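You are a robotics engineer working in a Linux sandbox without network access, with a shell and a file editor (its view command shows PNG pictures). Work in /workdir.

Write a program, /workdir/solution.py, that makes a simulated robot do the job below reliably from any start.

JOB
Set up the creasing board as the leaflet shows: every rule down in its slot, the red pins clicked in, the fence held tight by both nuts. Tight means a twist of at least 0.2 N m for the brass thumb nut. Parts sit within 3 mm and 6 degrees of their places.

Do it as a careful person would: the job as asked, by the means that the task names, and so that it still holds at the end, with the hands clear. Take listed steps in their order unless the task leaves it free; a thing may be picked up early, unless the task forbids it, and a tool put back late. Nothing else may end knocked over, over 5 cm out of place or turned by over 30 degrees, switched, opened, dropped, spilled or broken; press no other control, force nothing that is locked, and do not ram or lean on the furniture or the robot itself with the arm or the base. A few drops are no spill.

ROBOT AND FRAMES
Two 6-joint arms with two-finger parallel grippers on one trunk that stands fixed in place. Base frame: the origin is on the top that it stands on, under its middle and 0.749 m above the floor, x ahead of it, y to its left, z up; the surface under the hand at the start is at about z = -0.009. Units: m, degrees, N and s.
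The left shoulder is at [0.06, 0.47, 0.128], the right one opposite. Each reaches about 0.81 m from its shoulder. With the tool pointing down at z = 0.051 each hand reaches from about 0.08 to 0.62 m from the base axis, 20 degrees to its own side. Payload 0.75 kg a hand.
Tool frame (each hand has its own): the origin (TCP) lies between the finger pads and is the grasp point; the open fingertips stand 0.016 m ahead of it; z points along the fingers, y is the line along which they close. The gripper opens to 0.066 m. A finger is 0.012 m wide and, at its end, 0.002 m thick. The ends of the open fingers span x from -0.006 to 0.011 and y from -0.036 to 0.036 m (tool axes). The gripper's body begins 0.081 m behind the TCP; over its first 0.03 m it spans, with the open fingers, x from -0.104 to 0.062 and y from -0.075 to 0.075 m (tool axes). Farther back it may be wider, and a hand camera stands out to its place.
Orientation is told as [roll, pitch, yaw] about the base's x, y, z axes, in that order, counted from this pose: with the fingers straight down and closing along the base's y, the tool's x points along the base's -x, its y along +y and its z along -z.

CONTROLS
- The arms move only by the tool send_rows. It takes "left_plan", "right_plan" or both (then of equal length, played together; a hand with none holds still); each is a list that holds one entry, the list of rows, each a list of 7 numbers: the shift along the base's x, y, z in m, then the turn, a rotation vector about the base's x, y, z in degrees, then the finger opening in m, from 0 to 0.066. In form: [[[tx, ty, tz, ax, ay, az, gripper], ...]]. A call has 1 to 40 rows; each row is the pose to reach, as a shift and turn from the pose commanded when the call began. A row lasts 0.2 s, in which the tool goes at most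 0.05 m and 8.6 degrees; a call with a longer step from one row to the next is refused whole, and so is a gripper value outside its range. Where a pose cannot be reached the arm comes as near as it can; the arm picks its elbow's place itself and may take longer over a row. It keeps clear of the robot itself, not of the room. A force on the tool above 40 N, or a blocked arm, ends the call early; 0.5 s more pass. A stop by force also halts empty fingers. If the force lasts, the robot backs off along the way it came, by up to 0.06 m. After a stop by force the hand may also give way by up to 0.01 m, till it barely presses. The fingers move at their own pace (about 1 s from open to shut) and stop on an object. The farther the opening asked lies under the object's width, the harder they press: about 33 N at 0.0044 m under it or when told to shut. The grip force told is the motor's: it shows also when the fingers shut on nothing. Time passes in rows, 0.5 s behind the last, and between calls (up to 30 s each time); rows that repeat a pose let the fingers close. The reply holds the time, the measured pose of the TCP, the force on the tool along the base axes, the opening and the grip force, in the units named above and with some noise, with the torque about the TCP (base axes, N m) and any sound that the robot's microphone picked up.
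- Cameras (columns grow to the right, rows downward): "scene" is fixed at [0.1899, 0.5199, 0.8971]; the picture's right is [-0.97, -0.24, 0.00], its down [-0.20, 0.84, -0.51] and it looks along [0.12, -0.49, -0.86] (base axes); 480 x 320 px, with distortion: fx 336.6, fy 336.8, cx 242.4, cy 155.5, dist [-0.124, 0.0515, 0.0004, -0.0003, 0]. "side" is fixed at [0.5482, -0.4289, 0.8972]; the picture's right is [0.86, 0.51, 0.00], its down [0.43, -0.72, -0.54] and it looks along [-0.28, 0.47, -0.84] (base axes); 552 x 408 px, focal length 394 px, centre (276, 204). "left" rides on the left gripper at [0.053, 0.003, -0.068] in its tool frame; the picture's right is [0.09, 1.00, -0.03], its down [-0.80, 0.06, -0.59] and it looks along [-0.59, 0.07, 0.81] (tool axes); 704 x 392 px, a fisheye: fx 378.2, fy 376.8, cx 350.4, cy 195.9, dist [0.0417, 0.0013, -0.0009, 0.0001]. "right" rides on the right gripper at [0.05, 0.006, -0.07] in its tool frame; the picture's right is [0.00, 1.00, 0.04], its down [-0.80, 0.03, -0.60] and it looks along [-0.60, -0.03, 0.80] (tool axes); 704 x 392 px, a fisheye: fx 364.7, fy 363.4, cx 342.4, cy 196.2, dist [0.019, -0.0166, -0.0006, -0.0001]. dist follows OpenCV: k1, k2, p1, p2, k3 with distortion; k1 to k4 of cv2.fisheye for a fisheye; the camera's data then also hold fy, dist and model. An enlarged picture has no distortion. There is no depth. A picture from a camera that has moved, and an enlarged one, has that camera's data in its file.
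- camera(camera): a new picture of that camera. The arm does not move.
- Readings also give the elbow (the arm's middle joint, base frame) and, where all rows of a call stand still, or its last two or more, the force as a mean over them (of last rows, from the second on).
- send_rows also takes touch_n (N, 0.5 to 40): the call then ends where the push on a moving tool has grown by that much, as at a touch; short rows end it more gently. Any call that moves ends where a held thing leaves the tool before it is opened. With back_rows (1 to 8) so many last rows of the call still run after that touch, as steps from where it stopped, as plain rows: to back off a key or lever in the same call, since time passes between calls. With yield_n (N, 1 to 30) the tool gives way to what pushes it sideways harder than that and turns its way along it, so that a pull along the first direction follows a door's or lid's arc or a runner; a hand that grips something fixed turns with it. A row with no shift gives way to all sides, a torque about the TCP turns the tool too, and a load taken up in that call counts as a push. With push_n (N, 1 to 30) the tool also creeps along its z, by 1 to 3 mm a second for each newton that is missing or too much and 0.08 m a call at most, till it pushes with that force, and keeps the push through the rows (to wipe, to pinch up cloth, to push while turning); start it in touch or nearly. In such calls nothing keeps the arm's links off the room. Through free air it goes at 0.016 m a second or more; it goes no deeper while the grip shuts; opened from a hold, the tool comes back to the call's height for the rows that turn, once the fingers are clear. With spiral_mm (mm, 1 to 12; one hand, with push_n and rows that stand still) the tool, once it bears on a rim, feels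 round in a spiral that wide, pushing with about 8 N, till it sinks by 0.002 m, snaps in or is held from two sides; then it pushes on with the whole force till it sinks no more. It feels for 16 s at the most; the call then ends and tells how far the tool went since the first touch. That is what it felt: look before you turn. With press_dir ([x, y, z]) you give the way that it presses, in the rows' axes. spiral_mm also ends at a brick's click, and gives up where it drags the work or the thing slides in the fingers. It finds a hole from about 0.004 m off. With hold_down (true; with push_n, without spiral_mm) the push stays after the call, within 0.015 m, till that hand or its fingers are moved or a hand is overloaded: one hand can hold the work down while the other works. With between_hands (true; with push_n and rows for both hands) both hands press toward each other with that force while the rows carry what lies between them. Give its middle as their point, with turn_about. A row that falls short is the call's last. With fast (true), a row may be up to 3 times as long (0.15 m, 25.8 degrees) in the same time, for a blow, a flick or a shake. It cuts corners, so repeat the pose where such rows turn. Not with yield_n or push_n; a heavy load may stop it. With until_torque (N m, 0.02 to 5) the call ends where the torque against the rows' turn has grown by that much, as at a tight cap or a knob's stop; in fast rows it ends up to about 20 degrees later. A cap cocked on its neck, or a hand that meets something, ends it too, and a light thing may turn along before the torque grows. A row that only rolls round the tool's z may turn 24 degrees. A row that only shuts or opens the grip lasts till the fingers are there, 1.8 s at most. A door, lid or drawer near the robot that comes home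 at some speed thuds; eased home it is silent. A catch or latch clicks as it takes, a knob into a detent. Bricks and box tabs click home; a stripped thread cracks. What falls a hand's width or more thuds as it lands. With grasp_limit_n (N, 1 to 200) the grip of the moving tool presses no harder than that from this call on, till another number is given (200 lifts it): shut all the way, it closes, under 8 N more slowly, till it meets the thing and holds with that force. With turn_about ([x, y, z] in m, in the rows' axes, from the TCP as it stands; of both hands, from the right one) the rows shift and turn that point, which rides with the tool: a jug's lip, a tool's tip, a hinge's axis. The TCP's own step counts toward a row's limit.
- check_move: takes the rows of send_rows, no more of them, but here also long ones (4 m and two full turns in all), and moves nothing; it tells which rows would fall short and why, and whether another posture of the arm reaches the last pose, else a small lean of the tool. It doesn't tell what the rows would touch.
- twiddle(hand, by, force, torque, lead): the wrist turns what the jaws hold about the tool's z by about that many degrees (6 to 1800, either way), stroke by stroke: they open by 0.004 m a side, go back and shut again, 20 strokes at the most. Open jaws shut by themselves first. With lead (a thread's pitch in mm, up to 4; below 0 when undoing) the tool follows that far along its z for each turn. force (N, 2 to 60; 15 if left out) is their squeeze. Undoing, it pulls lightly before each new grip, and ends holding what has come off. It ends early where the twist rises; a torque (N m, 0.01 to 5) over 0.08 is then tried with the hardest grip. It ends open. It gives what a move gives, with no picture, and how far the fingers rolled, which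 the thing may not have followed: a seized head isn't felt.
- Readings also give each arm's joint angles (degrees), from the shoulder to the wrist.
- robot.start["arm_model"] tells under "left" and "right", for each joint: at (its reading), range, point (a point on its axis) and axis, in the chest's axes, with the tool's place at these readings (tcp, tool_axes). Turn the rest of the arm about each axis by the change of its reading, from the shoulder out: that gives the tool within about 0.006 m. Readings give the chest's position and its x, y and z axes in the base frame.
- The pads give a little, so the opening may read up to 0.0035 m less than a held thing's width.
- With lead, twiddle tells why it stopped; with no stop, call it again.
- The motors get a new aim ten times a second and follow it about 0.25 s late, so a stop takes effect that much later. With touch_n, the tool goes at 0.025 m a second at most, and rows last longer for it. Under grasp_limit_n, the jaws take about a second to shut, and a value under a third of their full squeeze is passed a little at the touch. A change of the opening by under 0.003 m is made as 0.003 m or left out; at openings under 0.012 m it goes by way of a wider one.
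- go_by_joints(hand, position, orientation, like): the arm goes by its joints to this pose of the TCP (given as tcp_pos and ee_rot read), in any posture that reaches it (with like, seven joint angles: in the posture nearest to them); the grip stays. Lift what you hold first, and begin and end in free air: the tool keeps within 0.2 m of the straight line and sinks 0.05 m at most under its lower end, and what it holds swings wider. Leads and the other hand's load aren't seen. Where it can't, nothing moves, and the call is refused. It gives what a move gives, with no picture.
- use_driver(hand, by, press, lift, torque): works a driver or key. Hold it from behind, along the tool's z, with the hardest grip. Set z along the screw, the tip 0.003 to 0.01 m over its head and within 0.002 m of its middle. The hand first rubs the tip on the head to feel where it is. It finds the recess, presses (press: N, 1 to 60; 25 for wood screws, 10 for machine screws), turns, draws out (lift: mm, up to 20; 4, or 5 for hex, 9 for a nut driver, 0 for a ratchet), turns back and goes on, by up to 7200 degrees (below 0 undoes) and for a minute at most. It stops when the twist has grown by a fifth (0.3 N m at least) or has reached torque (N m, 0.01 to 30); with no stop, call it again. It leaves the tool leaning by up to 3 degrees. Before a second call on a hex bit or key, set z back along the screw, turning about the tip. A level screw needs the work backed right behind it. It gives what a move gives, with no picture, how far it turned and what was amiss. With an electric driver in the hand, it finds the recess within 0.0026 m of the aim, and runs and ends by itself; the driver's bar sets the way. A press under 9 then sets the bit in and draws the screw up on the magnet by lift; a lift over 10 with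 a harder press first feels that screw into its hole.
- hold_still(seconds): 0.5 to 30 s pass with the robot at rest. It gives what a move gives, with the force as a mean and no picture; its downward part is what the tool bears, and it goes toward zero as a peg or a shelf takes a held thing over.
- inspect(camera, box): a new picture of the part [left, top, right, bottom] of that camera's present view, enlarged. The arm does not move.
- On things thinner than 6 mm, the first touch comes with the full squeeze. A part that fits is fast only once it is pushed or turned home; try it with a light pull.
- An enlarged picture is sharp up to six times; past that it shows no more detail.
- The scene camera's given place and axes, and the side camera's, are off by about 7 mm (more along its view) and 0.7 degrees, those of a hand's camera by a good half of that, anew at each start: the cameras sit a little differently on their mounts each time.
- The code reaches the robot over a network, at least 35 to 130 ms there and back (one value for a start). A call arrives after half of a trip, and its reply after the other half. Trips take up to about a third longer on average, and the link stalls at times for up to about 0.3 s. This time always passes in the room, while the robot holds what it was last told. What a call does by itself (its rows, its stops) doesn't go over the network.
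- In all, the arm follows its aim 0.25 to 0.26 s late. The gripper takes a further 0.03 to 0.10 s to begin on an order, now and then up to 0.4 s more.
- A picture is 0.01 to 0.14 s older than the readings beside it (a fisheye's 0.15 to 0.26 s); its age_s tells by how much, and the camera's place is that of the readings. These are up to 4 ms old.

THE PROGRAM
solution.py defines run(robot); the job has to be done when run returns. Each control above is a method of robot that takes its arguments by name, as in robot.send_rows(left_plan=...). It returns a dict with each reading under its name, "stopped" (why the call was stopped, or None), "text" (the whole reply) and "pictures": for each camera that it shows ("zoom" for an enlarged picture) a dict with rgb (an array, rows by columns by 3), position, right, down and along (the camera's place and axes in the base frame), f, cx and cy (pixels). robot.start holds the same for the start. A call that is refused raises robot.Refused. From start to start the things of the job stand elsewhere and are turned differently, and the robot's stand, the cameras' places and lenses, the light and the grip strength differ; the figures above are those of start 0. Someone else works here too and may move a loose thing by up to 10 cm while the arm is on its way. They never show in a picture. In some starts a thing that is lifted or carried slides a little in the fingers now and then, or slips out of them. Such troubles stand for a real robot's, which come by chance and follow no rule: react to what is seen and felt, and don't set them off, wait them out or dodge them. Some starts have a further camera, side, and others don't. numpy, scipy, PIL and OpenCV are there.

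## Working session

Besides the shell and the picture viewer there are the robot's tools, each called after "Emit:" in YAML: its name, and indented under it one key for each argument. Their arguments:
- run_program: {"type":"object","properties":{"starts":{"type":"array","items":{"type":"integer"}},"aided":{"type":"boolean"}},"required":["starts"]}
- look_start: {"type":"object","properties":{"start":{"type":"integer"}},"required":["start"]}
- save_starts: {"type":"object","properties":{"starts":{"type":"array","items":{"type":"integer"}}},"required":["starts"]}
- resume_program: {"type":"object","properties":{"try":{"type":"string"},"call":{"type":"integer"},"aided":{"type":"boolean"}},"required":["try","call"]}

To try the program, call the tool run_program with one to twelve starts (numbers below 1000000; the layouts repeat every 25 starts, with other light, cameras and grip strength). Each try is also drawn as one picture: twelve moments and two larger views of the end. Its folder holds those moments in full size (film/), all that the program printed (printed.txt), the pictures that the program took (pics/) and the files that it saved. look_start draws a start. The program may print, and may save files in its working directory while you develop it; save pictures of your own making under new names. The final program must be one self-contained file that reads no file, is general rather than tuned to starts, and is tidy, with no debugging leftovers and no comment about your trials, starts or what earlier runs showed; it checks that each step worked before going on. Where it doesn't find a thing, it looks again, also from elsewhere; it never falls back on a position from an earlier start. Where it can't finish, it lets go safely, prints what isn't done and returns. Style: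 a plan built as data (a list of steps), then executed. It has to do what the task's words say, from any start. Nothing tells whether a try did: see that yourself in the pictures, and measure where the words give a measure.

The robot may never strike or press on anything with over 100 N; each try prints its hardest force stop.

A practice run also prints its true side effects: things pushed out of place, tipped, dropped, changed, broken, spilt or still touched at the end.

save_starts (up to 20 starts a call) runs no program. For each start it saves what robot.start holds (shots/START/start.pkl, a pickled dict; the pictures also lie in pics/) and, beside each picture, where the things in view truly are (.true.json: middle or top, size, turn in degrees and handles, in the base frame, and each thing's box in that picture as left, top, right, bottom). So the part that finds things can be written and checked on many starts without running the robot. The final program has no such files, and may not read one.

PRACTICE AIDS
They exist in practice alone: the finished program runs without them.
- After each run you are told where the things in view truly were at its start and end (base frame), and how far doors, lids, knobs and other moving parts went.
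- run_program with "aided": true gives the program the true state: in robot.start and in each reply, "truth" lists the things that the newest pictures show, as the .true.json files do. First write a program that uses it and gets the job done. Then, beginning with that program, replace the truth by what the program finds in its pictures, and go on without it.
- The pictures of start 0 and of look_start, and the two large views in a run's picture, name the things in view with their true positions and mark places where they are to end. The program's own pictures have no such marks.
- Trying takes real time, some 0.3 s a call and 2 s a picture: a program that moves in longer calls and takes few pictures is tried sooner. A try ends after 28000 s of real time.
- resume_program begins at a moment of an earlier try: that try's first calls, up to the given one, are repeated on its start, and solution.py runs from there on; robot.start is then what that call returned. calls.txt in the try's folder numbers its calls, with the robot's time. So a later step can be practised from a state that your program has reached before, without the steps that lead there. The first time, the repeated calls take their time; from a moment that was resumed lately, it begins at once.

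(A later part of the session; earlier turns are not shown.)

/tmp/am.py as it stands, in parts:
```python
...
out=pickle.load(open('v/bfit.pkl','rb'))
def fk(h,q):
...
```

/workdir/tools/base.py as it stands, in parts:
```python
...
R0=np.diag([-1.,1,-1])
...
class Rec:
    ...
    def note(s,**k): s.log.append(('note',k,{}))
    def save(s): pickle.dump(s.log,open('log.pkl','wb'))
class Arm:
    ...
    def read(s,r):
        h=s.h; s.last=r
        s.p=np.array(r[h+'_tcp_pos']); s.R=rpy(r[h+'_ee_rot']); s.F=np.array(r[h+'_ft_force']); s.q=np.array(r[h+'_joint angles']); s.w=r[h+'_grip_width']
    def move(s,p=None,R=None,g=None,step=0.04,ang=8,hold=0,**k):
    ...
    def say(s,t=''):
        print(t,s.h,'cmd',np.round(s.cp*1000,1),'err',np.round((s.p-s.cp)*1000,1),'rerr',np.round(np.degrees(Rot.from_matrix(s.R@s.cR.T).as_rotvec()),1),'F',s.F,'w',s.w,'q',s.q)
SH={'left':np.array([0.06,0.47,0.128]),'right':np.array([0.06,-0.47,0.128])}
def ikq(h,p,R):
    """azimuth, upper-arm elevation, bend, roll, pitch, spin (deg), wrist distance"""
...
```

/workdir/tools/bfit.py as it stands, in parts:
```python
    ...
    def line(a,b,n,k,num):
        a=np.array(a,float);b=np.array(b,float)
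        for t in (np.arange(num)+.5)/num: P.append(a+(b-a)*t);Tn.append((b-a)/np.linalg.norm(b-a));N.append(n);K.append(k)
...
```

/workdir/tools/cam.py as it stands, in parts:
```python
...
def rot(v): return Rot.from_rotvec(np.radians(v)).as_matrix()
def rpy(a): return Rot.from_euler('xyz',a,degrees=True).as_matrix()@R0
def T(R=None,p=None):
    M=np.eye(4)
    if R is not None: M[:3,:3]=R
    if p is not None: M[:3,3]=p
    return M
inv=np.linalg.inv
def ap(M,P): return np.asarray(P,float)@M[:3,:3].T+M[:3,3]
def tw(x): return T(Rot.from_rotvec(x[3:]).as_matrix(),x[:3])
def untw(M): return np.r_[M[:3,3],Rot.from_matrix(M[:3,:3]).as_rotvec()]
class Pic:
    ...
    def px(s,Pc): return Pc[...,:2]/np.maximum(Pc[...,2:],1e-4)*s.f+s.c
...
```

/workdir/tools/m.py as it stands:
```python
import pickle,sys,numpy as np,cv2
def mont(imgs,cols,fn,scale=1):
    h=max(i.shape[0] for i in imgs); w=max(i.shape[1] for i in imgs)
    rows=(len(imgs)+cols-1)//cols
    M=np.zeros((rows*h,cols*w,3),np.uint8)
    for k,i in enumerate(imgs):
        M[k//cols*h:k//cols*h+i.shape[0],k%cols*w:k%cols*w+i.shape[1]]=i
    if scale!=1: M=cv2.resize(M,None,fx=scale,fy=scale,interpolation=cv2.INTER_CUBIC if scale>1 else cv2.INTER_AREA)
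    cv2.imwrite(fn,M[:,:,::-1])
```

```bash
cd /workdir; cp /tmp/am.py tools/am.py; cat > /tmp/am2.py <<'E'
import sys; sys.path.insert(0,'tools')
from am import *
def taus(h,q):
    M,F=fk(h,q); g=np.array([0,0,-9.81])
    ms=[(1,0.8,(F[1][0]+F[2][0]*2)/3),(2,0.75,(F[2][0]+F[3][0]*1.5)/2.5),(5,0.8,ap(M,[-0.01,0,-0.12]))]
    return np.array([sum(F[j][1]@np.cross(c-F[j][0],m*g) for k,m,c in ms if k>=j) for j in range(6)])
for s in out:
  data={}
  for h in('left','right'):
    D=[d for d in out[s] if d['h']==h]
    X=[inv(T(rpy(d['rd'][h+'_ee_rot']),d['rd'][h+'_tcp_pos']))@d['pic'].T for d in D]
    x=np.array([untw(inv(X[0])@a) for a in X]); X=X[0]@tw(np.median(x,0))
    for d in D:
        Tr=d['pic'].T@inv(X); d['q']=np.delete(ikq(h,Tr[:3,3],Tr[:3,:3])[0],2); d['tau']=taus(h,d['q']); d['fix']=inv(fk(h,d['q'])[0])@Tr
        d['qc']=np.delete(ikq(h,d['cmd']['cp'],d['cmd']['cR'])[0],2)
    data[h]=(X,D)
  for use in([1,1,0,0,0],[1,1,1,0,0],[1,1,1,1,0],[1,1,1,0,1],[1,1,1,1,1]):
    def f(x,show=False):
        B=out[s][0]['B']@T(rot([0,0,x[3]]),x[:3]/1000); R=[]
        for i,h in enumerate(data):
            X,D=data[h]; p=x[4+30*i:34+30*i].reshape(5,6)*np.array(use)[:,None]
            Xc=X@tw(p[1]*[1e-3,1e-3,1e-3,.01745,.01745,.01745])
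            for d in D:
                q=d['q']+p[0]+p[2]*d['tau']+p[3]*np.tanh(d['tau']/0.05)+p[4]*(d['qc']-d['q'])
                e=untw(inv(fk(h,q)[0]@d['fix'])@B@inv(d['M'])@inv(Xc)); R.append(e*[1e3,1e3,1e3,57,57,57])
        if show: return np.array(R)
        return np.r_[(np.array(R)*[1,1,1,3,3,3]).ravel(),x[:4]*0.3,(x[4:].reshape(2,5,6)*np.array([[.05]*6,[.05]*3+[1]*3,[.3]*6,[.3]*6,[.3]*6])).ravel()]
    r=least_squares(f,np.zeros(64),max_nfev=4)
    print(s,use,f(r.x,True).std(0),r.x[:4])
    if sum(use) in(2,5): print(np.hstack(r.x[4:].reshape(2,5,6))[:sum(use)])
E
time python3 /tmp/am2.py
```

```text
3 [1, 1, 0, 0, 0] [0.78 0.71 0.49 0.17 0.13 0.07] [0.84 0.05 0.13 0.67]
[[-1.05  0.04 -0.23  1.09  2.03 -0.24  0.61  0.25 -0.33 -1.55  0.   -1.08]
 [ 2.54 -2.93 -0.57 -0.07  1.14 -1.01 -1.67 -1.89 -0.79  0.43  0.17  0.34]]
3 [1, 1, 1, 0, 0] [0.69 0.66 0.43 0.18 0.13 0.07] [0.76 0.1  0.16 0.67]
3 [1, 1, 1, 1, 0] [0.61 0.62 0.41 0.18 0.15 0.08] [0.71 0.17 0.16 0.66]
3 [1, 1, 1, 0, 1] [0.61 0.51 0.38 0.15 0.13 0.11] [1.14 0.34 0.2  0.76]
3 [1, 1, 1, 1, 1] [0.58 0.49 0.38 0.15 0.13 0.11] [1.08 0.4  0.2  0.75]
[[-1.02  0.2  -0.38  1.06  2.25 -0.03  0.58  0.18 -0.11 -1.57  0.2  -1.  ]
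 [ 2.32 -2.55 -0.09 -0.37  0.85 -1.04 -1.25 -1.68 -0.62  0.27  0.49  0.32]
 [-0.   -0.04  0.14 -0.09 -0.13 -0.01  0.   -0.02  0.01 -0.1  -0.03 -0.  ]
 [ 0.    0.2  -0.37 -0.09 -0.04 -0.16  0.    0.18 -0.11 -0.04 -0.   -0.08]
 [-0.3  -0.   -0.03  0.23  0.23  0.08 -0.26 -0.02 -0.03  0.12  0.13 -0.08]]
20 [1, 1, 0, 0, 0] [0.35 0.43 0.29 0.07 0.08 0.05] [-0.63  0.33 -0.44 -0.7 ]
[[ 0.56 -0.17  0.12 -1.14 -0.55  0.72 -1.59 -0.15  0.55  3.79  0.83  1.44]
 [ 0.02 -1.08 -0.9  -0.23 -0.14 -0.59  2.14  2.21  1.51 -0.12  0.24 -0.4 ]]
20 [1, 1, 1, 0, 0] [0.33 0.39 0.26 0.07 0.08 0.05] [-0.68  0.23 -0.46 -0.71]
20 [1, 1, 1, 1, 0] [0.31 0.36 0.25 0.08 0.07 0.05] [-0.74  0.19 -0.46 -0.71]
20 [1, 1, 1, 0, 1] [0.28 0.41 0.26 0.07 0.08 0.04] [-0.79  0.23 -0.47 -0.72]
20 [1, 1, 1, 1, 1] [0.27 0.37 0.26 0.08 0.08 0.04] [-0.89  0.2  -0.49 -0.72]
[[ 0.57 -0.2   0.15 -1.15 -0.57  0.77 -1.55 -0.14  0.21  3.8   0.71  1.3 ]
 [-0.   -1.07 -0.76 -0.24 -0.19 -0.53  1.88  2.23  1.42 -0.   -0.06 -0.37]
 [-0.    0.02 -0.02  0.07 -0.01  0.   -0.    0.01  0.04 -0.25 -0.31  0.  ]
 [-0.   -0.19  0.14  0.03  0.02 -0.   -0.   -0.13  0.2  -0.05 -0.11  0.02]
 [-0.05 -0.01 -0.03  0.01  0.01 -0.09  0.04  0.01  0.02 -0.14 -0.07 -0.01]]
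1 [1, 1, 0, 0, 0] [1.1  1.43 0.57 0.41 0.31 0.11] [ 1.27 -0.3  -0.49 -1.1 ]
[[-0.63 -0.64  0.15  2.93 -0.51  1.49  0.17  0.41 -0.7  -2.47  2.32 -1.62]
 [-2.14  0.49  0.03 -0.13 -0.83  0.08 -0.24  0.2  -0.27 -0.36  0.39 -1.45]]
1 [1, 1, 1, 0, 0] [1.   1.32 0.72 0.36 0.29 0.11] [ 1.06 -0.25 -0.46 -1.06]
1 [1, 1, 1, 1, 0] [0.94 1.24 0.64 0.35 0.28 0.14] [ 0.97 -0.27 -0.44 -1.01]
1 [1, 1, 1, 0, 1] [0.91 1.13 0.75 0.3  0.25 0.14] [ 1.12 -0.33 -0.42 -0.97]
1 [1, 1, 1, 1, 1] [0.85 1.08 0.67 0.3  0.25 0.14] [ 1.03 -0.33 -0.4  -0.91]
[[-0.65 -0.36 -0.06  2.97 -0.81  1.51  0.18  0.26 -0.07 -2.49  2.38 -1.82]
 [-1.96 -0.15 -0.23  0.31 -0.38  0.16 -0.49  0.2  -0.2  -0.24  0.23 -1.52]
 [ 0.    0.    0.08  0.07  0.01  0.    0.    0.03 -0.34 -0.06  0.07 -0.  ]
 [ 0.   -0.36 -0.06  0.09 -0.06  0.03 -0.    0.26 -0.07 -0.1   0.36 -0.09]
 [ 0.32  0.11  0.11 -0.37 -0.27 -0.16 -0.17 -0.08 -0.12 -0.18 -0.22 -0.16]]
real	0m33.151s
user	0m37.419s
sys	0m0.063s
```

```bash
cd /workdir; cat > /tmp/am3.py <<'E'
exec(open('/tmp/am2.py').read().split('for s in out')[0])
import itertools
ALL={}
for s in out:
  for h in('left','right'):
    D=[d for d in out[s] if d['h']==h]
    X=[inv(T(rpy(d['rd'][h+'_ee_rot']),d['rd'][h+'_tcp_pos']))@d['pic'].T for d in D]
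    x=np.array([untw(inv(X[0])@a) for a in X]); X=X[0]@tw(np.median(x,0))
    G={};Y=[];pq=None
    for d in D:
        Tr=d['pic'].T@inv(X); q=np.delete(ikq(h,Tr[:3,3],Tr[:3,:3])[0],2); tau=taus(h,q); qc=np.delete(ikq(h,d['cmd']['cp'],d['cmd']['cR'])[0],2)
        Tt=d['B']@inv(d['M'])@inv(X); p=(Tr[:3,3]+Tt[:3,3])/2; M,F=fk(h,q)
        Y.append(np.r_[(Tt-Tr)[:3,3]*1000,3*np.degrees(untw(Tt@inv(Tr))[3:])])
        ro=lambda o,a:np.r_[np.cross(a,p-o)*17.45,3*a]; tr=lambda a:np.r_[a,0,0,0]
        J=[ro(*f) for f in F]; g={'off':J,'cam':[ro(p,a) for a in Tr[:3,:3].T]+[tr(a) for a in Tr[:3,:3].T],'baseT':[tr(a) for a in np.eye(3)],'baseR':[ro(SH[h],a) for a in np.eye(3)[:2]]}
        g['len']=[tr((F[2][0]-F[1][0])/.3),tr((F[3][0]-F[2][0])/.3)]
        g['wristT']=[np.r_[J[j][:3],0,0,0] for j in(3,4)]
        g['tcpR']=[ro(p,a) for a in np.eye(3)]
        for j in range(6):
            g[f'gain{j}']=[J[j]*q[j]/57]; g[f'tau{j}']=[J[j]*tau[j]]; g[f'sg{j}']=[J[j]*np.tanh(tau[j]/0.05)]; g[f'fr{j}']=[J[j]*(qc-q)[j]]; g[f'dir{j}']=[J[j]*(0 if pq is None else np.tanh((q-pq)[j]))]
        pq=q
        for k in g: G.setdefault(k,[]).append(np.array(g[k]).T)
    ALL[s,h]=({k:np.vstack(v) for k,v in G.items()},np.concatenate(Y))
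def ev(ks):
    r=[];xs=[]
    for G,Y in ALL.values():
        A=np.hstack([G[k] for k in ks]); x=np.linalg.solve(A.T@A+0.01*np.eye(A.shape[1]),A.T@Y); r.append((Y-A@x).std()); xs.append(x)
    return np.array(r),np.array(xs)
ks=['off','cam','baseT']; print(ev(ks)[0]); print(ev(ks)[1])
for it in range(7):
    c=sorted((ev(ks+[k])[0].mean(),k) for k in G if k not in ks); ks.append(c[0][1]); print([(round(float(a),2),b) for a,b in c[:4]],ev(ks)[0])
print(ks);print(ev(ks)[1])
E
python3 /tmp/am3.py
```

```text
[0.27 0.19 0.13 0.24 0.17 0.21]
[[ 0.26 -0.27 -0.43  1.16  2.52 -7.37 -0.17 -0.14 -9.23  3.28  4.43  4.45 11.03  3.27 -0.59]
 [ 0.2   0.05  0.05 -1.53 -0.08  0.36 -0.5   0.32 -1.05  3.06 -2.08  2.68 -1.68  2.6   2.  ]
 [-0.01  0.02  0.13 -1.15 -0.76  1.22  0.43 -0.25 -0.07  1.23 -0.18 -0.26 -4.7  -2.57  2.27]
 [-0.68  0.21  0.22  3.78  0.72  3.95  0.07 -0.05 -2.78 -3.41  2.46  2.35  7.37 -6.22  4.64]
 [-0.85 -0.06 -0.07  3.06 -1.08  0.76  0.39 -0.06 -1.1  -1.48 -5.17 -2.68 -3.02  3.13  2.08]
 [ 0.75  0.19 -0.29 -2.5   2.85 -4.89  0.21 -0.37  1.29 -0.6  -0.3  -0.27  8.02  2.16  1.95]]
[(0.15, 'baseR'), (0.17, 'tcpR'), (0.19, 'wristT'), (0.2, 'gain3')] [0.13 0.14 0.13 0.18 0.15 0.14]
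[(0.14, 'tcpR'), (0.14, 'gain1'), (0.14, 'tau1'), (0.14, 'gain3')] [0.12 0.14 0.12 0.18 0.15 0.14]
[(0.14, 'tau1'), (0.14, 'gain1'), (0.14, 'gain3'), (0.14, 'len')] [0.12 0.13 0.12 0.17 0.15 0.13]
[(0.14, 'len'), (0.14, 'gain3'), (0.14, 'fr1'), (0.14, 'gain2')] [0.12 0.13 0.12 0.16 0.15 0.13]
[(0.13, 'gain2'), (0.13, 'gain3'), (0.13, 'tau3'), (0.13, 'fr1')] [0.12 0.13 0.12 0.16 0.15 0.13]
[(0.13, 'gain3'), (0.13, 'fr2'), (0.13, 'fr1'), (0.13, 'tau3')] [0.11 0.13 0.12 0.16 0.14 0.12]
[(0.13, 'gain4'), (0.13, 'fr2'), (0.13, 'fr1'), (0.13, 'wristT')] [0.11 0.13 0.12 0.15 0.14 0.12]
['off', 'cam', 'baseT', 'baseR', 'tcpR', 'tau1', 'len', 'gain2', 'gain3', 'gain4']
[[ 0.05  0.04 -0.08  0.84  2.45  0.76 -0.13 -0.13 -1.21  2.86  4.57  5.41  9.    2.11  0.51 -0.42  0.31  0.09 -0.05 -0.29 -0.02  0.32 -0.   -0.12 -0.14 -0.1 ]
 [ 0.15  0.57  0.53 -1.73  0.14 -0.52 -0.5   0.3  -0.24  3.12 -2.01  3.69 -3.03  1.97  2.89  0.2   0.15  0.14 -0.02 -0.03 -0.06  0.99  0.99 -0.26 -0.12 -0.16]
 [ 0.   -0.07 -0.12 -1.19 -0.86  0.62  0.42 -0.23 -0.64  1.24 -0.2  -0.28 -4.62 -2.77  1.76 -0.06  0.02  0.13  0.08  0.05  0.02 -0.27 -0.58  0.11 -0.04  0.04]
 [-0.67  1.49  0.78  4.01  1.13  0.74  0.07 -0.03  0.58 -3.49  2.33  3.26  7.64 -7.27  5.45  0.51 -0.5   0.17 -0.13  0.13 -0.08  0.94  0.9  -0.35 -0.31 -0.26]
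 [-0.82  0.41  0.32  3.08 -1.08  1.01  0.38 -0.06 -0.8  -1.51 -5.14 -1.82 -3.    3.61  2.14 -0.43 -0.27  0.05 -0.02  0.07 -0.02  0.7   0.57 -0.13 -0.17 -0.05]
 [ 0.67  0.28 -0.13 -2.69  2.87 -2.49  0.21 -0.35 -1.17 -0.59 -0.27  0.29  6.51  2.35  2.01 -0.14  0.46 -0.1  -0.08  0.03 -0.05  0.79 -0.16 -0.16 -0.11 -0.05]]
```

```bash
cd /workdir
cat > /tmp/e.py <<'E'
def run(robot):
    robot=Rec(robot)
    L=Arm(robot,'left'); R=Arm(robot,'right')
    R.move([0.3,-0.35,0.25],R0)
    L.move([0.3,0.08,0.12],rpy([0,0,-60]))
    for i in range(6): L.move()
    for ax in np.eye(3):
        for s in (1,-1):
            for i in range(16): L.move(L.cp+ax*s*0.001)
    for i in range(4): robot.hold_still(seconds=2)
    robot.save()
E
cat tools/base.py /tmp/e.py > solution.py
cat > /tmp/p.py <<'E'
exec(open('/tmp/am2.py').read().split('for s in out')[0])
for s in out:
  for h in('left','right'):
    D=[d for d in out[s] if d['h']==h]
    q=np.array([np.delete(ikq(h,np.array(d['rd'][h+'_tcp_pos']),rpy(d['rd'][h+'_ee_rot']))[0],2) for d in D]); qc=np.array([np.delete(ikq(h,d['cmd']['cp'],d['cmd']['cR'])[0],2) for d in D])
    dq=np.diff(q,axis=0); e=(qc-q)[1:]
    print(s,h,' | '.join('%.2f(%.2f) %.2f(%.2f)'%(e[dq[:,j]>3,j].mean(),e[dq[:,j]>3,j].std(),e[dq[:,j]<-3,j].mean(),e[dq[:,j]<-3,j].std()) for j in range(6)))
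E
python3 /tmp/p.py; python3 -c "import matplotlib; print(matplotlib.__version__)"
```

```text
3 left 0.10(0.37) -0.06(0.37) | -0.06(0.50) -1.36(0.49) | 0.76(0.56) 0.11(0.70) | 0.51(1.11) 0.05(1.00) | -0.43(0.78) -1.04(0.72) | -0.27(0.68) -0.38(0.84)
3 right -0.12(0.40) -0.15(0.40) | 0.41(0.59) -0.99(0.47) | 0.47(0.73) -0.13(1.08) | 0.59(1.12) 0.31(0.95) | -0.53(0.83) -0.89(0.89) | -0.26(0.49) -0.30(0.79)
20 left 0.05(0.32) -0.02(0.35) | -0.12(0.50) -1.39(0.29) | 0.52(0.53) -0.16(0.79) | 0.15(0.88) -0.29(0.81) | -0.33(0.76) -0.76(0.66) | -0.10(0.77) -0.15(0.75)
20 right -0.01(0.36) -0.03(0.40) | 0.37(0.81) -1.21(0.73) | 0.68(1.54) 0.35(1.61) | 0.22(1.15) 0.04(1.00) | -0.86(1.57) -1.03(1.59) | 0.22(0.87) -0.23(0.63)
1 left 0.02(0.39) -0.01(0.37) | -0.29(0.63) -1.42(0.42) | 0.71(0.66) 0.18(1.07) | 0.59(1.01) -0.35(0.83) | -0.37(0.91) -0.80(0.78) | 0.08(0.81) -0.30(0.89)
1 right -0.06(0.43) -0.01(0.34) | 0.61(0.63) -1.41(0.58) | 0.53(1.06) 0.03(2.02) | 0.58(1.14) -0.02(1.12) | -0.86(1.46) -0.94(1.32) | -0.08(0.77) 0.02(0.91)Traceback (most recent call last):
  File "<string>", line 1, in <module>
    import matplotlib; print(matplotlib.__version__)
    ^^^^^^^^^^^^^^^^^
ModuleNotFoundError: No module named 'matplotlib'
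```

Emit:
run_program:
  starts: [2]

```text
start 2: the program ran to its end; ended at 98 s after 108 calls; force stops 0; side effects: none; picture: runs/008_start2/film.png
truly, at the start (base frame, m): 
truly, at the end (base frame, m): creasing board middle [0.369, 0.036, 0.019], turned 99.0 degrees; long creasing rule middle [0.347, 0.299, 0.015], turned 69.0 degrees; long creasing rule middle [0.315, 0.311, 0.015], turned 69.0 degrees; medium creasing rule middle [0.294, 0.351, 0.015], turned 69.0 degrees; medium creasing rule middle [0.241, 0.306, 0.015], turned 69.0 degrees; short creasing rule middle [0.263, 0.266, 0.015], turned 69.0 degrees; short creasing rule middle [0.273, 0.391, 0.015], turned 70.0 degrees; short creasing rule middle [0.234, 0.384, 0.015], turned 69.0 degrees; short creasing rule middle [0.206, 0.309, 0.015], turned 69.0 degrees; blue fence bar middle [0.096, 0.018, 0.005], turned 84.0 degrees; red side pin middle [0.378, -0.169, 0.003], turned 11.0 degrees; brass thumb nut middle [0.18, -0.166, 0.003], turned 81.0 degrees; red side pin middle [0.472, -0.161, 0.003], turned -178.0 degrees; brass thumb nut middle [0.409, -0.323, 0.003], turned -71.0 degrees; green coconut cake middle [0.302, -0.444, 0.021], turned 94.0 degrees; pink layer cake middle [0.365, -0.44, 0.019], turned 94.0 degrees
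```

```bash
cd /workdir; cat >> tools/m.py <<'E'
def plot(panels,fn,w=1200,h=170):
    """panels: list of (title,[y arrays],x or None)"""
    cols=[(200,0,0),(0,140,0),(0,0,220),(200,120,0),(150,0,150),(0,150,150)]; ims=[]
    for pn in panels:
        t,ys=pn[:2]; im=np.full((h,w,3),255,np.uint8); lo=min(np.nanmin(y) for y in ys); hi=max(np.nanmax(y) for y in ys)+1e-9
        st=10**np.floor(np.log10((hi-lo)/2)); st*=[1,2,5,10][int(np.searchsorted([1,2,5],(hi-lo)/st/7))]
        Y=lambda v:h-8-(v-lo)/(hi-lo)*(h-16)
        for g in np.arange(np.ceil(lo/st)*st,hi,st): cv2.line(im,(50,int(Y(g))),(w,int(Y(g))),(220,220,220)); cv2.putText(im,'%.4g'%g,(2,int(Y(g))+4),0,0.38,(0,0,0))
        for y,c in zip(ys,cols):
            x=np.arange(len(y)) if len(pn)<3 else np.array(pn[2]); X=55+(x-x.min())/(np.ptp(x)+1e-9)*(w-60)
            P=np.c_[X,Y(np.array(y))].astype(np.int32); cv2.polylines(im,[P],False,c,1,cv2.LINE_AA)
            for p in P: cv2.circle(im,tuple(map(int,p)),2,c,-1)
        cv2.putText(im,t,(60,14),0,0.5,(0,0,0)); im[-1]=0; ims.append(im)
    mont(ims,1,fn)
E
cat > /tmp/p.py <<'E'
import sys; sys.path.insert(0,'tools')
from am import *
L=pickle.load(open('runs/008_start2/log.pkl','rb'))
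cp=np.array(L[0][2]['left_tcp_pos']); C=[];P=[];Q=[];QC=[];F=[]
for n,k,r in L[2:]:
    if 'left_plan' in k: cp=cp+k['left_plan'][0][-1][:3]
    C.append(cp);P.append(r['left_tcp_pos']);Q.append(np.delete(ikq('left',np.array(P[-1]),rpy(r['left_ee_rot']))[0],2));QC.append(np.delete(ikq('left',cp,rpy([0,0,-60]))[0],2));F.append(r['left_ft_force'])
C,P,Q,QC,F=map(np.array,(C,P,Q,QC,F))
plot([('xyz'[i],[C[:,i]*1000,P[:,i]*1000]) for i in range(3)]+[(f'q{j+1}',[QC[:,j],Q[:,j]]) for j in range(6)]+[('F',list(F.T))],'v/a.png',1100,125)
E
python3 /tmp/p.py
```

```text
(no output)
```

View /workdir/v/a.png

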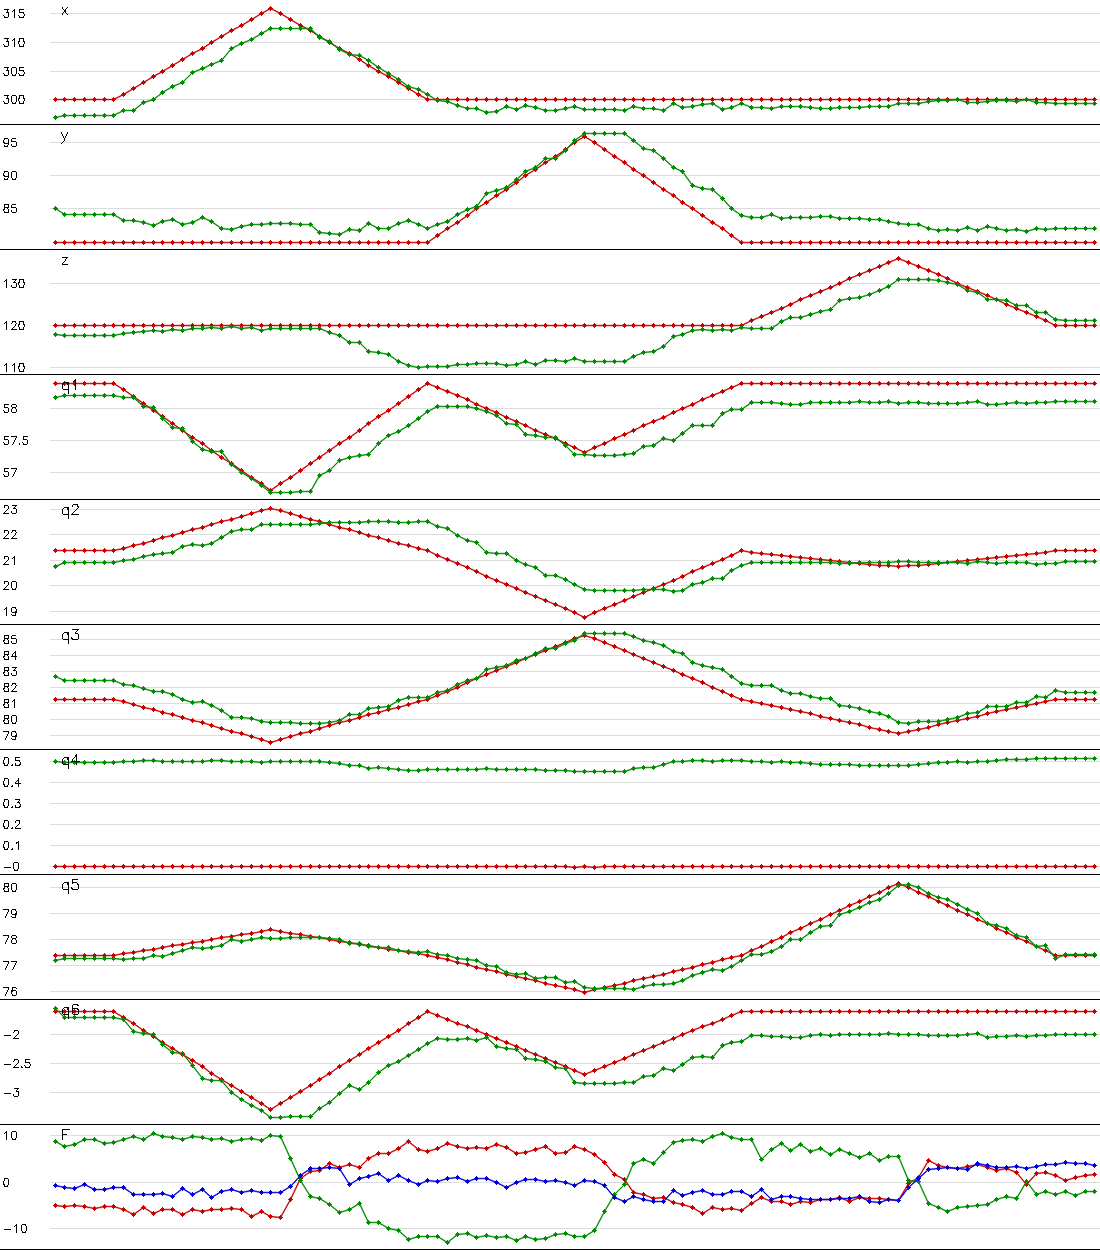

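```bash
cd /workdir; cat >> tools/base.py <<'E'
def T(R=None,p=None):
    M=np.eye(4)
    if R is not None: M[:3,:3]=R
    if p is not None: M[:3,3]=p
    return M
E
sed -n '/^def fk/,/return M@/p' tools/am.py >> tools/base.py
cat > /tmp/e.py <<'E'
def run(robot):
    robot=Rec(robot)
    L=Arm(robot,'left'); R=Arm(robot,'right')
    R.move([0.3,-0.35,0.25],R0)
    for P in ([0.3,0.05,0.12],[0.3,0.35,0.12]):
        r=robot.go_by_joints(hand='left',position=P,orientation=[0,0,-60]); L.read(r); L.cp=np.array(P); L.cR=rpy([0,0,-60]); L.say()
        q=np.delete(ikq('left',L.cp,L.cR)[0],2)
        for st,n in ((0.02,80),(-0.05,70),(0.1,30)):
            for i in range(n):
                q=q+st; M=fk('left',q)[0]; L.move(M[:3,3],M[:3,:3]); robot.note(q=q)
    print(r['text'][:200])
    robot.save()
E
cat tools/base.py /tmp/e.py > solution.py
```

```text
(no output)
```

Emit:
run_program:
  starts: [14]

```text
start 14: the program ran to its end; ended at 302 s after 363 calls; force stops 0; side effects: none; picture: runs/009_start14/film.png
truly, at the start (base frame, m): 
truly, at the end (base frame, m): creasing board middle [0.303, 0.046, 0.015], turned -88.0 degrees; long creasing rule middle [0.313, 0.312, 0.012], turned 79.0 degrees; long creasing rule middle [0.279, 0.319, 0.012], turned 79.0 degrees; medium creasing rule middle [0.252, 0.355, 0.012], turned 79.0 degrees; medium creasing rule middle [0.207, 0.303, 0.012], turned 79.0 degrees; short creasing rule middle [0.234, 0.267, 0.012], turned 79.0 degrees; short creasing rule middle [0.224, 0.391, 0.012], turned -102.0 degrees; short creasing rule middle [0.187, 0.378, 0.012], turned 79.0 degrees; short creasing rule middle [0.172, 0.3, 0.012], turned 79.0 degrees; blue fence bar middle [0.107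, -0.189, 0.002], turned 11.0 degrees; red side pin middle [0.335, -0.238, 0.0], turned -35.0 degrees; brass thumb nut middle [0.128, -0.316, 0.0], turned 53.0 degrees; red side pin middle [0.368, -0.324, 0.0], turned 128.0 degrees; brass thumb nut middle [0.151, -0.258, 0.0], turned -94.0 degrees; slotted rule holder middle [0.246, 0.326, 0.001], turned -101.0 degrees; pink layer cake middle [0.293, -0.441, 0.016], turned 79.0 degrees
 left cmd [300.  50. 120.] err [-3.3  3.  -7. ] rerr [ 1.2  0.6 -0.1] F [-5.2  8.4 -1.5] w 0.0659 q [60.5 27.   0.  73.6 -0.1 80.7  0.3]
 left cmd [300. 350. 120.] err [-1.2 -0.2 -4.3] rerr [0.6 1.2 0. ] F [ 5.8 -3.3  0.5] w 0.0659 q [ 26.7 -11.9   0.  125.2   0.   68.1 -33.3]
clock: 153.3
left_tcp_pos: [0.2988, 0.3498, 0.1157]
left_ee_rot: [-0.7, 1.1, -60.0]
left_ft_force: [5.8, -3.3, 0.5]
left_ft_torque: [0.0, 0.27, 0.03]
left_grip_width: 0.0659
left_gripper_force: 0.0
le
```

```bash
cd /workdir; cat > /tmp/p.py <<'E'
import sys,glob; sys.path.insert(0,'tools')
from am import *
L=pickle.load(open(sorted(glob.glob('runs/*/log.pkl'))[-1],'rb'))
Q=[];QC=[];TA=[];QR=[]
for i,(n,k,_) in enumerate(L):
    if n!='note': continue
    r=L[i-1][2]; q=np.delete(ikq('left',np.array(r['left_tcp_pos']),rpy(r['left_ee_rot']))[0],2); M,F=fk('left',q)
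    Q.append(q);QC.append(k['q']);QR.append(np.delete(r['left_joint angles'],2)); TA.append([a@(np.cross(M[:3,3]-o,r['left_ft_force'])+r['left_ft_torque']) for o,a in F])
Q,QC,TA,QR=map(np.array,(Q,QC,TA,QR))
print((Q-QR).mean(0),(Q-QR).std(0))
for sl in(slice(0,180),slice(180,360)):
  for j in range(6):
    e=(QC-Q)[sl,j]; k=np.polyfit(e,TA[sl,j],1); print(j,k,'zero at',-k[1]/k[0],'res deg',(TA[sl,j]-np.polyval(k,e)).std()/k[0],'band',e[65:80].mean(),e[130:150].mean(),e[65:80].std(),'tau',TA[sl][65:80,j].mean(),TA[sl][130:150,j].mean(),TA[sl][65:80,j].std())
plot([(f'q{j+1}',[QC[:180,j],Q[:180,j]]) for j in range(6)]+[(f'tau{j+1}',[TA[:180,j]]) for j in (0,1,4)],'v/a.png',1100,135)
E
python3 /tmp/p.py | python3 -c "
import sys,re
print(re.sub(r'(\.\d{3})\d+',r'\1',sys.stdin.read()))"
```

```text
[ 0.   -0.12  0.07  0.01 -0.    0.04] [0.04 0.04 0.06 0.04 0.05 0.05]
0 [-0.38 -0.05] zero at -0.131 res deg -0.664 band -0.014 -0.397 0.044 tau -0.139 0.125 0.215
1 [-1.16 -1.14] zero at -0.982 res deg -0.584 band -0.636 -2.244 0.068 tau -0.954 1.455 0.436
2 [-0.45 -0.1 ] zero at -0.215 res deg -3.244 band -0.401 -0.522 0.178 tau -0.232 -0.522 0.973
3 [-0.29 -0.07] zero at -0.237 res deg -0.493 band -0.159 -0.281 0.036 tau -0.084 0.110 0.096
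4 [-0.87  0.39] zero at 0.452 res deg -1.171 band 0.538 0.257 0.137 tau 0.356 -1.111 0.478
5 [-0.07  0.01] zero at 0.162 res deg -0.339 band 0.312 0.123 0.057 tau -0.019 0.020 0.015
0 [-0.04 -0.03] zero at -0.611 res deg -3.883 band -0.004 -0.036 0.106 tau 0.038 0.012 0.118
1 [-1.23 -1.23] zero at -1.006 res deg -0.297 band -0.756 -1.872 0.068 tau -0.538 1.113 0.215
2 [-2.13 -0.19] zero at -0.091 res deg -0.436 band 0.138 -0.103 0.051 tau -0.647 0.688 0.536
3 [-0.35  0.02] zero at 0.056 res deg -0.343 band -0.012 -0.069 0.096 tau 0.003 0.146 0.079
4 [ 0.21 -0.27] zero at 1.251 res deg 1.783 band 0.584 0.166 0.076 tau -0.172 -0.102 0.215
5 [-0.04  0.01] zero at 0.220 res deg -0.848 band -0.040 -0.130 0.202 tau -0.000 0.049 0.025
```

View /workdir/v/a.png

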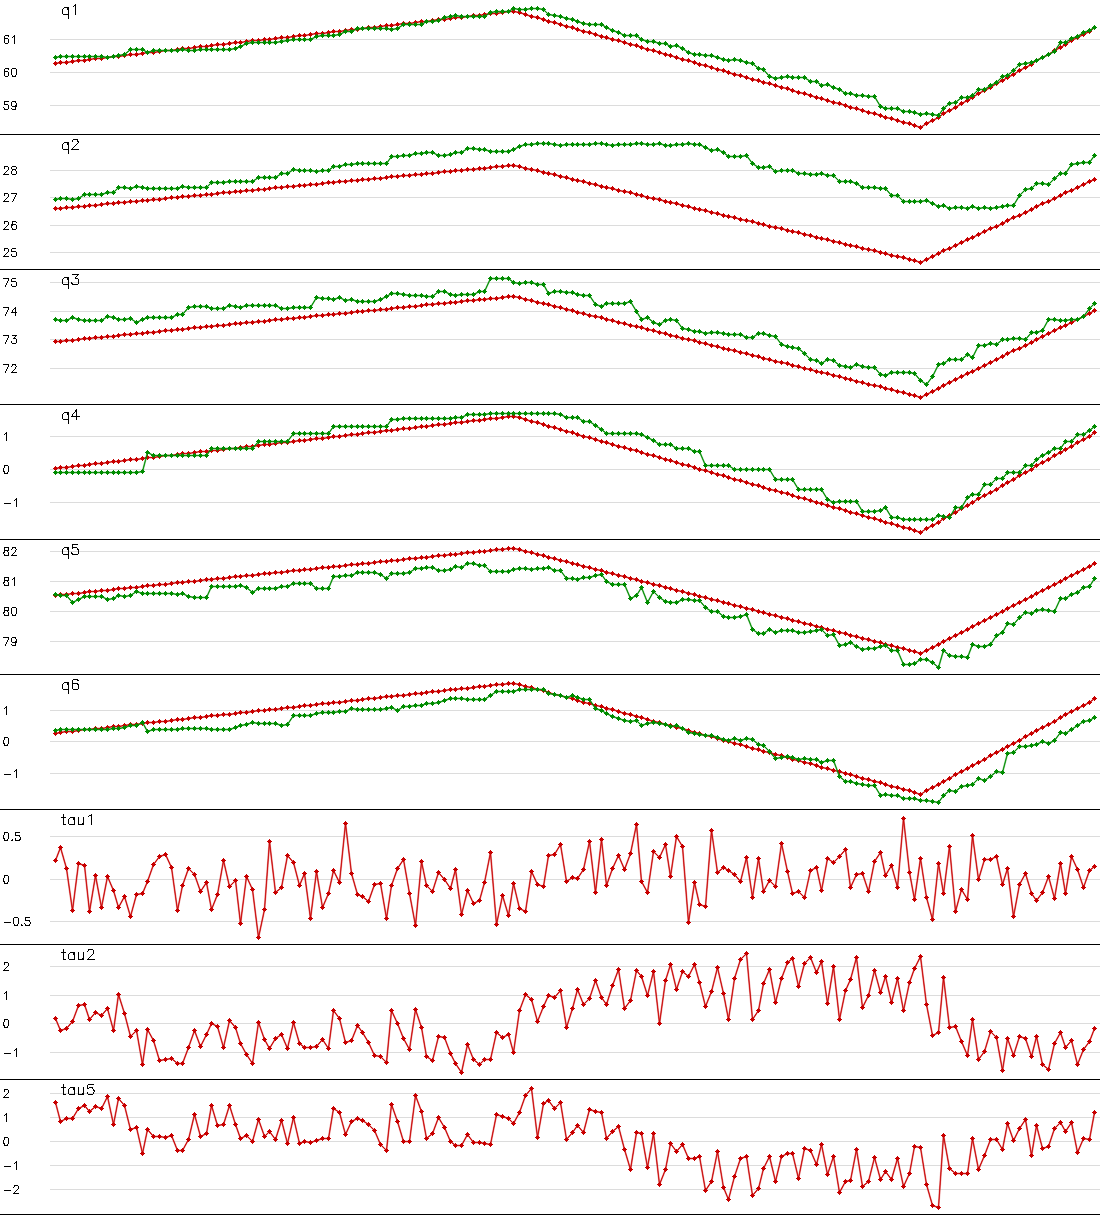

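```bash
cd /workdir; cat >> /tmp/p.py <<'E'
print('----')
for i in list(range(10,46)): print(i,(Q[i]-Q[0]),(fk('left',Q[i])[0]-fk('left',QC[i])[0])[:3,3]*1000, [r for n,k,r in L if n=='send_rows'][i+1]['left_ft_force'],[r for n,k,r in L if n=='send_rows'][i+1]['left_ft_torque'])
E
python3 /tmp/p.py | sed -n '/----/,$p'
```

```text
----
10 [ 0.05  0.27  0.06  0.   -0.13  0.05] [-0.16  2.05 -6.72] [-1.2, 2.8, 0.8] [0.09, 0.07, -0.03]
11 [ 0.07  0.44 -0.    0.   -0.04  0.07] [-0.07  2.03 -7.55] [-4.5, 9.3, -2.3] [-0.21, -0.17, 0.01]
12 [ 0.09  0.44  0.    0.01 -0.04  0.09] [ 0.02  1.91 -7.28] [-3.9, 7.8, -0.9] [-0.18, -0.18, -0.01]
13 [ 0.24  0.41  0.03  0.01 -0.04  0.14] [-0.8   1.38 -6.91] [-0.4, 2.6, 1.0] [-0.01, -0.03, 0.0]
14 [ 0.24  0.49 -0.09  0.01  0.11  0.14] [-0.51  1.36 -6.64] [-1.2, 2.9, 0.5] [-0.05, -0.04, 0.0]
15 [ 0.25  0.46 -0.    0.01  0.05  0.25] [-0.42  1.43 -6.58] [2.3, -3.2, 3.4] [0.25, 0.1, -0.04]
16 [ 0.17  0.41  0.06  0.61  0.03 -0.03] [-1.44  0.91 -6.21] [-1.6, 3.0, 0.1] [-0.17, -0.1, -0.01]
17 [0.21 0.41 0.06 0.51 0.03 0.02] [-1.15  0.88 -5.94] [-1.3, 1.4, 0.9] [-0.23, 0.02, 0.04]
18 [0.21 0.41 0.06 0.51 0.03 0.02] [-0.87  0.86 -5.67] [-0.7, 0.0, 2.9] [0.06, 0.12, 0.02]
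19 [0.21 0.41 0.06 0.51 0.03 0.02] [-0.58  0.83 -5.4 ] [-0.8, 0.2, 2.7] [-0.02, 0.12, 0.0]
20 [0.21 0.41 0.06 0.51 0.03 0.02] [-0.29  0.8  -5.14] [-0.6, 0.5, 2.7] [0.02, 0.11, 0.0]
21 [0.22 0.4  0.17 0.51 0.02 0.03] [-0.31  1.18 -5.37] [2.1, -2.2, 3.2] [0.14, 0.18, 0.0]
22 [0.24 0.47 0.17 0.52 0.06 0.05] [-0.22  1.15 -5.7 ] [1.5, -2.4, 3.1] [0.13, 0.11, 0.0]
23 [ 0.23  0.45  0.42  0.52 -0.07  0.05] [-0.23  1.72 -6.54] [-0.1, -0.3, 2.0] [0.09, 0.1, -0.01]
24 [ 0.23  0.44  0.45  0.52 -0.09  0.04] [ 0.05  1.79 -6.27] [-3.4, 6.0, 0.2] [-0.24, -0.13, -0.03]
25 [ 0.24  0.44  0.43  0.52 -0.08  0.06] [ 0.24  1.67 -6.01] [-0.4, 1.5, 1.5] [-0.09, -0.04, -0.04]
26 [ 0.25  0.43  0.45  0.52 -0.09  0.07] [ 0.43  1.64 -5.74] [-0.9, 2.1, 0.6] [-0.11, -0.05, -0.07]
27 [0.25 0.63 0.39 0.72 0.27 0.03] [-0.39  2.21 -6.77] [-3.7, 8.1, -0.2] [-0.19, -0.25, 0.02]
28 [0.25 0.63 0.39 0.72 0.27 0.03] [-0.1   2.18 -6.51] [-1.0, 2.7, 0.5] [0.12, -0.06, -0.03]
29 [0.25 0.63 0.39 0.72 0.27 0.03] [ 0.19  2.15 -6.24] [-1.8, 2.5, 2.0] [0.11, -0.06, -0.05]
30 [0.25 0.66 0.47 0.72 0.27 0.03] [ 0.27  2.42 -6.58] [-3.5, 6.9, 0.0] [0.01, -0.13, -0.05]
31 [0.29 0.66 0.46 0.73 0.27 0.08] [ 0.26  2.19 -6.31] [-1.6, 3.0, 0.5] [0.08, -0.09, -0.01]
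32 [0.35 0.67 0.41 0.73 0.31 0.13] [ 0.15  1.86 -5.85] [1.4, -0.1, 1.9] [0.25, 0.04, -0.04]
33 [0.41 0.67 0.49 0.73 0.24 0.2 ] [-0.07  1.63 -5.99] [0.0, 0.1, 2.7] [0.25, -0.02, -0.06]
34 [0.45 0.64 0.49 0.73 0.06 0.23] [ 0.22  0.9  -5.52] [1.0, -1.1, 3.4] [0.3, 0.03, -0.04]
35 [0.46 0.81 0.48 0.94 0.2  0.21] [-0.39  0.97 -6.56] [-1.5, 5.7, -0.3] [-0.14, -0.19, 0.0]
36 [0.47 0.8  0.5  0.94 0.2  0.22] [-0.21  0.94 -6.29] [-0.1, 1.8, 1.0] [-0.04, -0.17, -0.02]
37 [0.47 0.8  0.5  0.94 0.2  0.22] [ 0.08  0.91 -6.03] [-2.0, 1.9, 1.7] [-0.06, -0.14, -0.04]
38 [0.47 0.8  0.5  0.94 0.2  0.22] [ 0.37  0.88 -5.77] [-0.2, 1.2, 0.8] [-0.06, -0.19, -0.04]
39 [0.5  0.94 0.38 0.94 0.27 0.15] [ 0.56  0.54 -6.11] [-1.9, 4.2, 0.9] [0.01, -0.12, -0.07]
40 [0.52 0.94 0.38 0.94 0.27 0.17] [ 0.64  0.41 -5.84] [-0.2, -0.8, 1.8] [0.07, -0.08, -0.01]
41 [0.54 1.08 0.41 1.16 0.39 0.46] [-0.17  0.48 -6.88] [-3.3, 5.3, -0.3] [-0.16, -0.23, -0.02]
42 [0.55 1.07 0.43 1.16 0.38 0.47] [ 0.02  0.45 -6.62] [0.7, -0.9, 1.6] [0.09, 0.06, -0.01]
43 [0.55 1.07 0.43 1.16 0.38 0.47] [ 0.3   0.41 -6.36] [0.2, -0.5, 1.9] [0.09, 0.04, -0.04]
44 [0.55 1.07 0.43 1.16 0.38 0.47] [ 0.59  0.38 -6.1 ] [1.4, -0.3, 1.9] [0.1, 0.03, -0.05]
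45 [0.63 1.03 0.76 1.17 0.2  0.54] [-0.12  0.75 -7.13] [0.3, -0.8, 2.0] [0.17, 0.07, -0.03]
```

```bash
cd /workdir
python3 -c "
import sys,glob; sys.path.insert(0,'tools')
from am import *
ims=[]
for s,i,h in ((20,5,'left'),(1,50,'right')):
    L=pickle.load(open(f'runs/007_start{s}/log.pkl','rb'))
    P=[r['pictures']['zoom'] for n,k,r in L if n=='inspect' and k['camera']==h]
    im=np.mean([p['rgb'] for p in P],0); im=(255*(im/255)**0.45).astype(np.uint8)
    pic=Pic(L[0][2]['pictures'][h]); X=inv(T(rpy(L[0][2][h+'_ee_rot']),L[0][2][h+'_tcp_pos']))@pic.T; pic=Pic(P[0])
    im=cv2.resize(im,None,fx=2,fy=2,interpolation=cv2.INTER_CUBIC)
    for y in(-.033,.033):
      for x,z in((0,0),(-.006,.016),(.006,.016)):
        u=pic.px(ap(inv(X),[x,y,z]))*2+.5; cv2.circle(im,(int(u[0]),int(u[1])),3,(255,0,0),-1)
    ims.append(im[800:])
mont(ims,1,'v/a.png')
"
```

```text
(no output)
```

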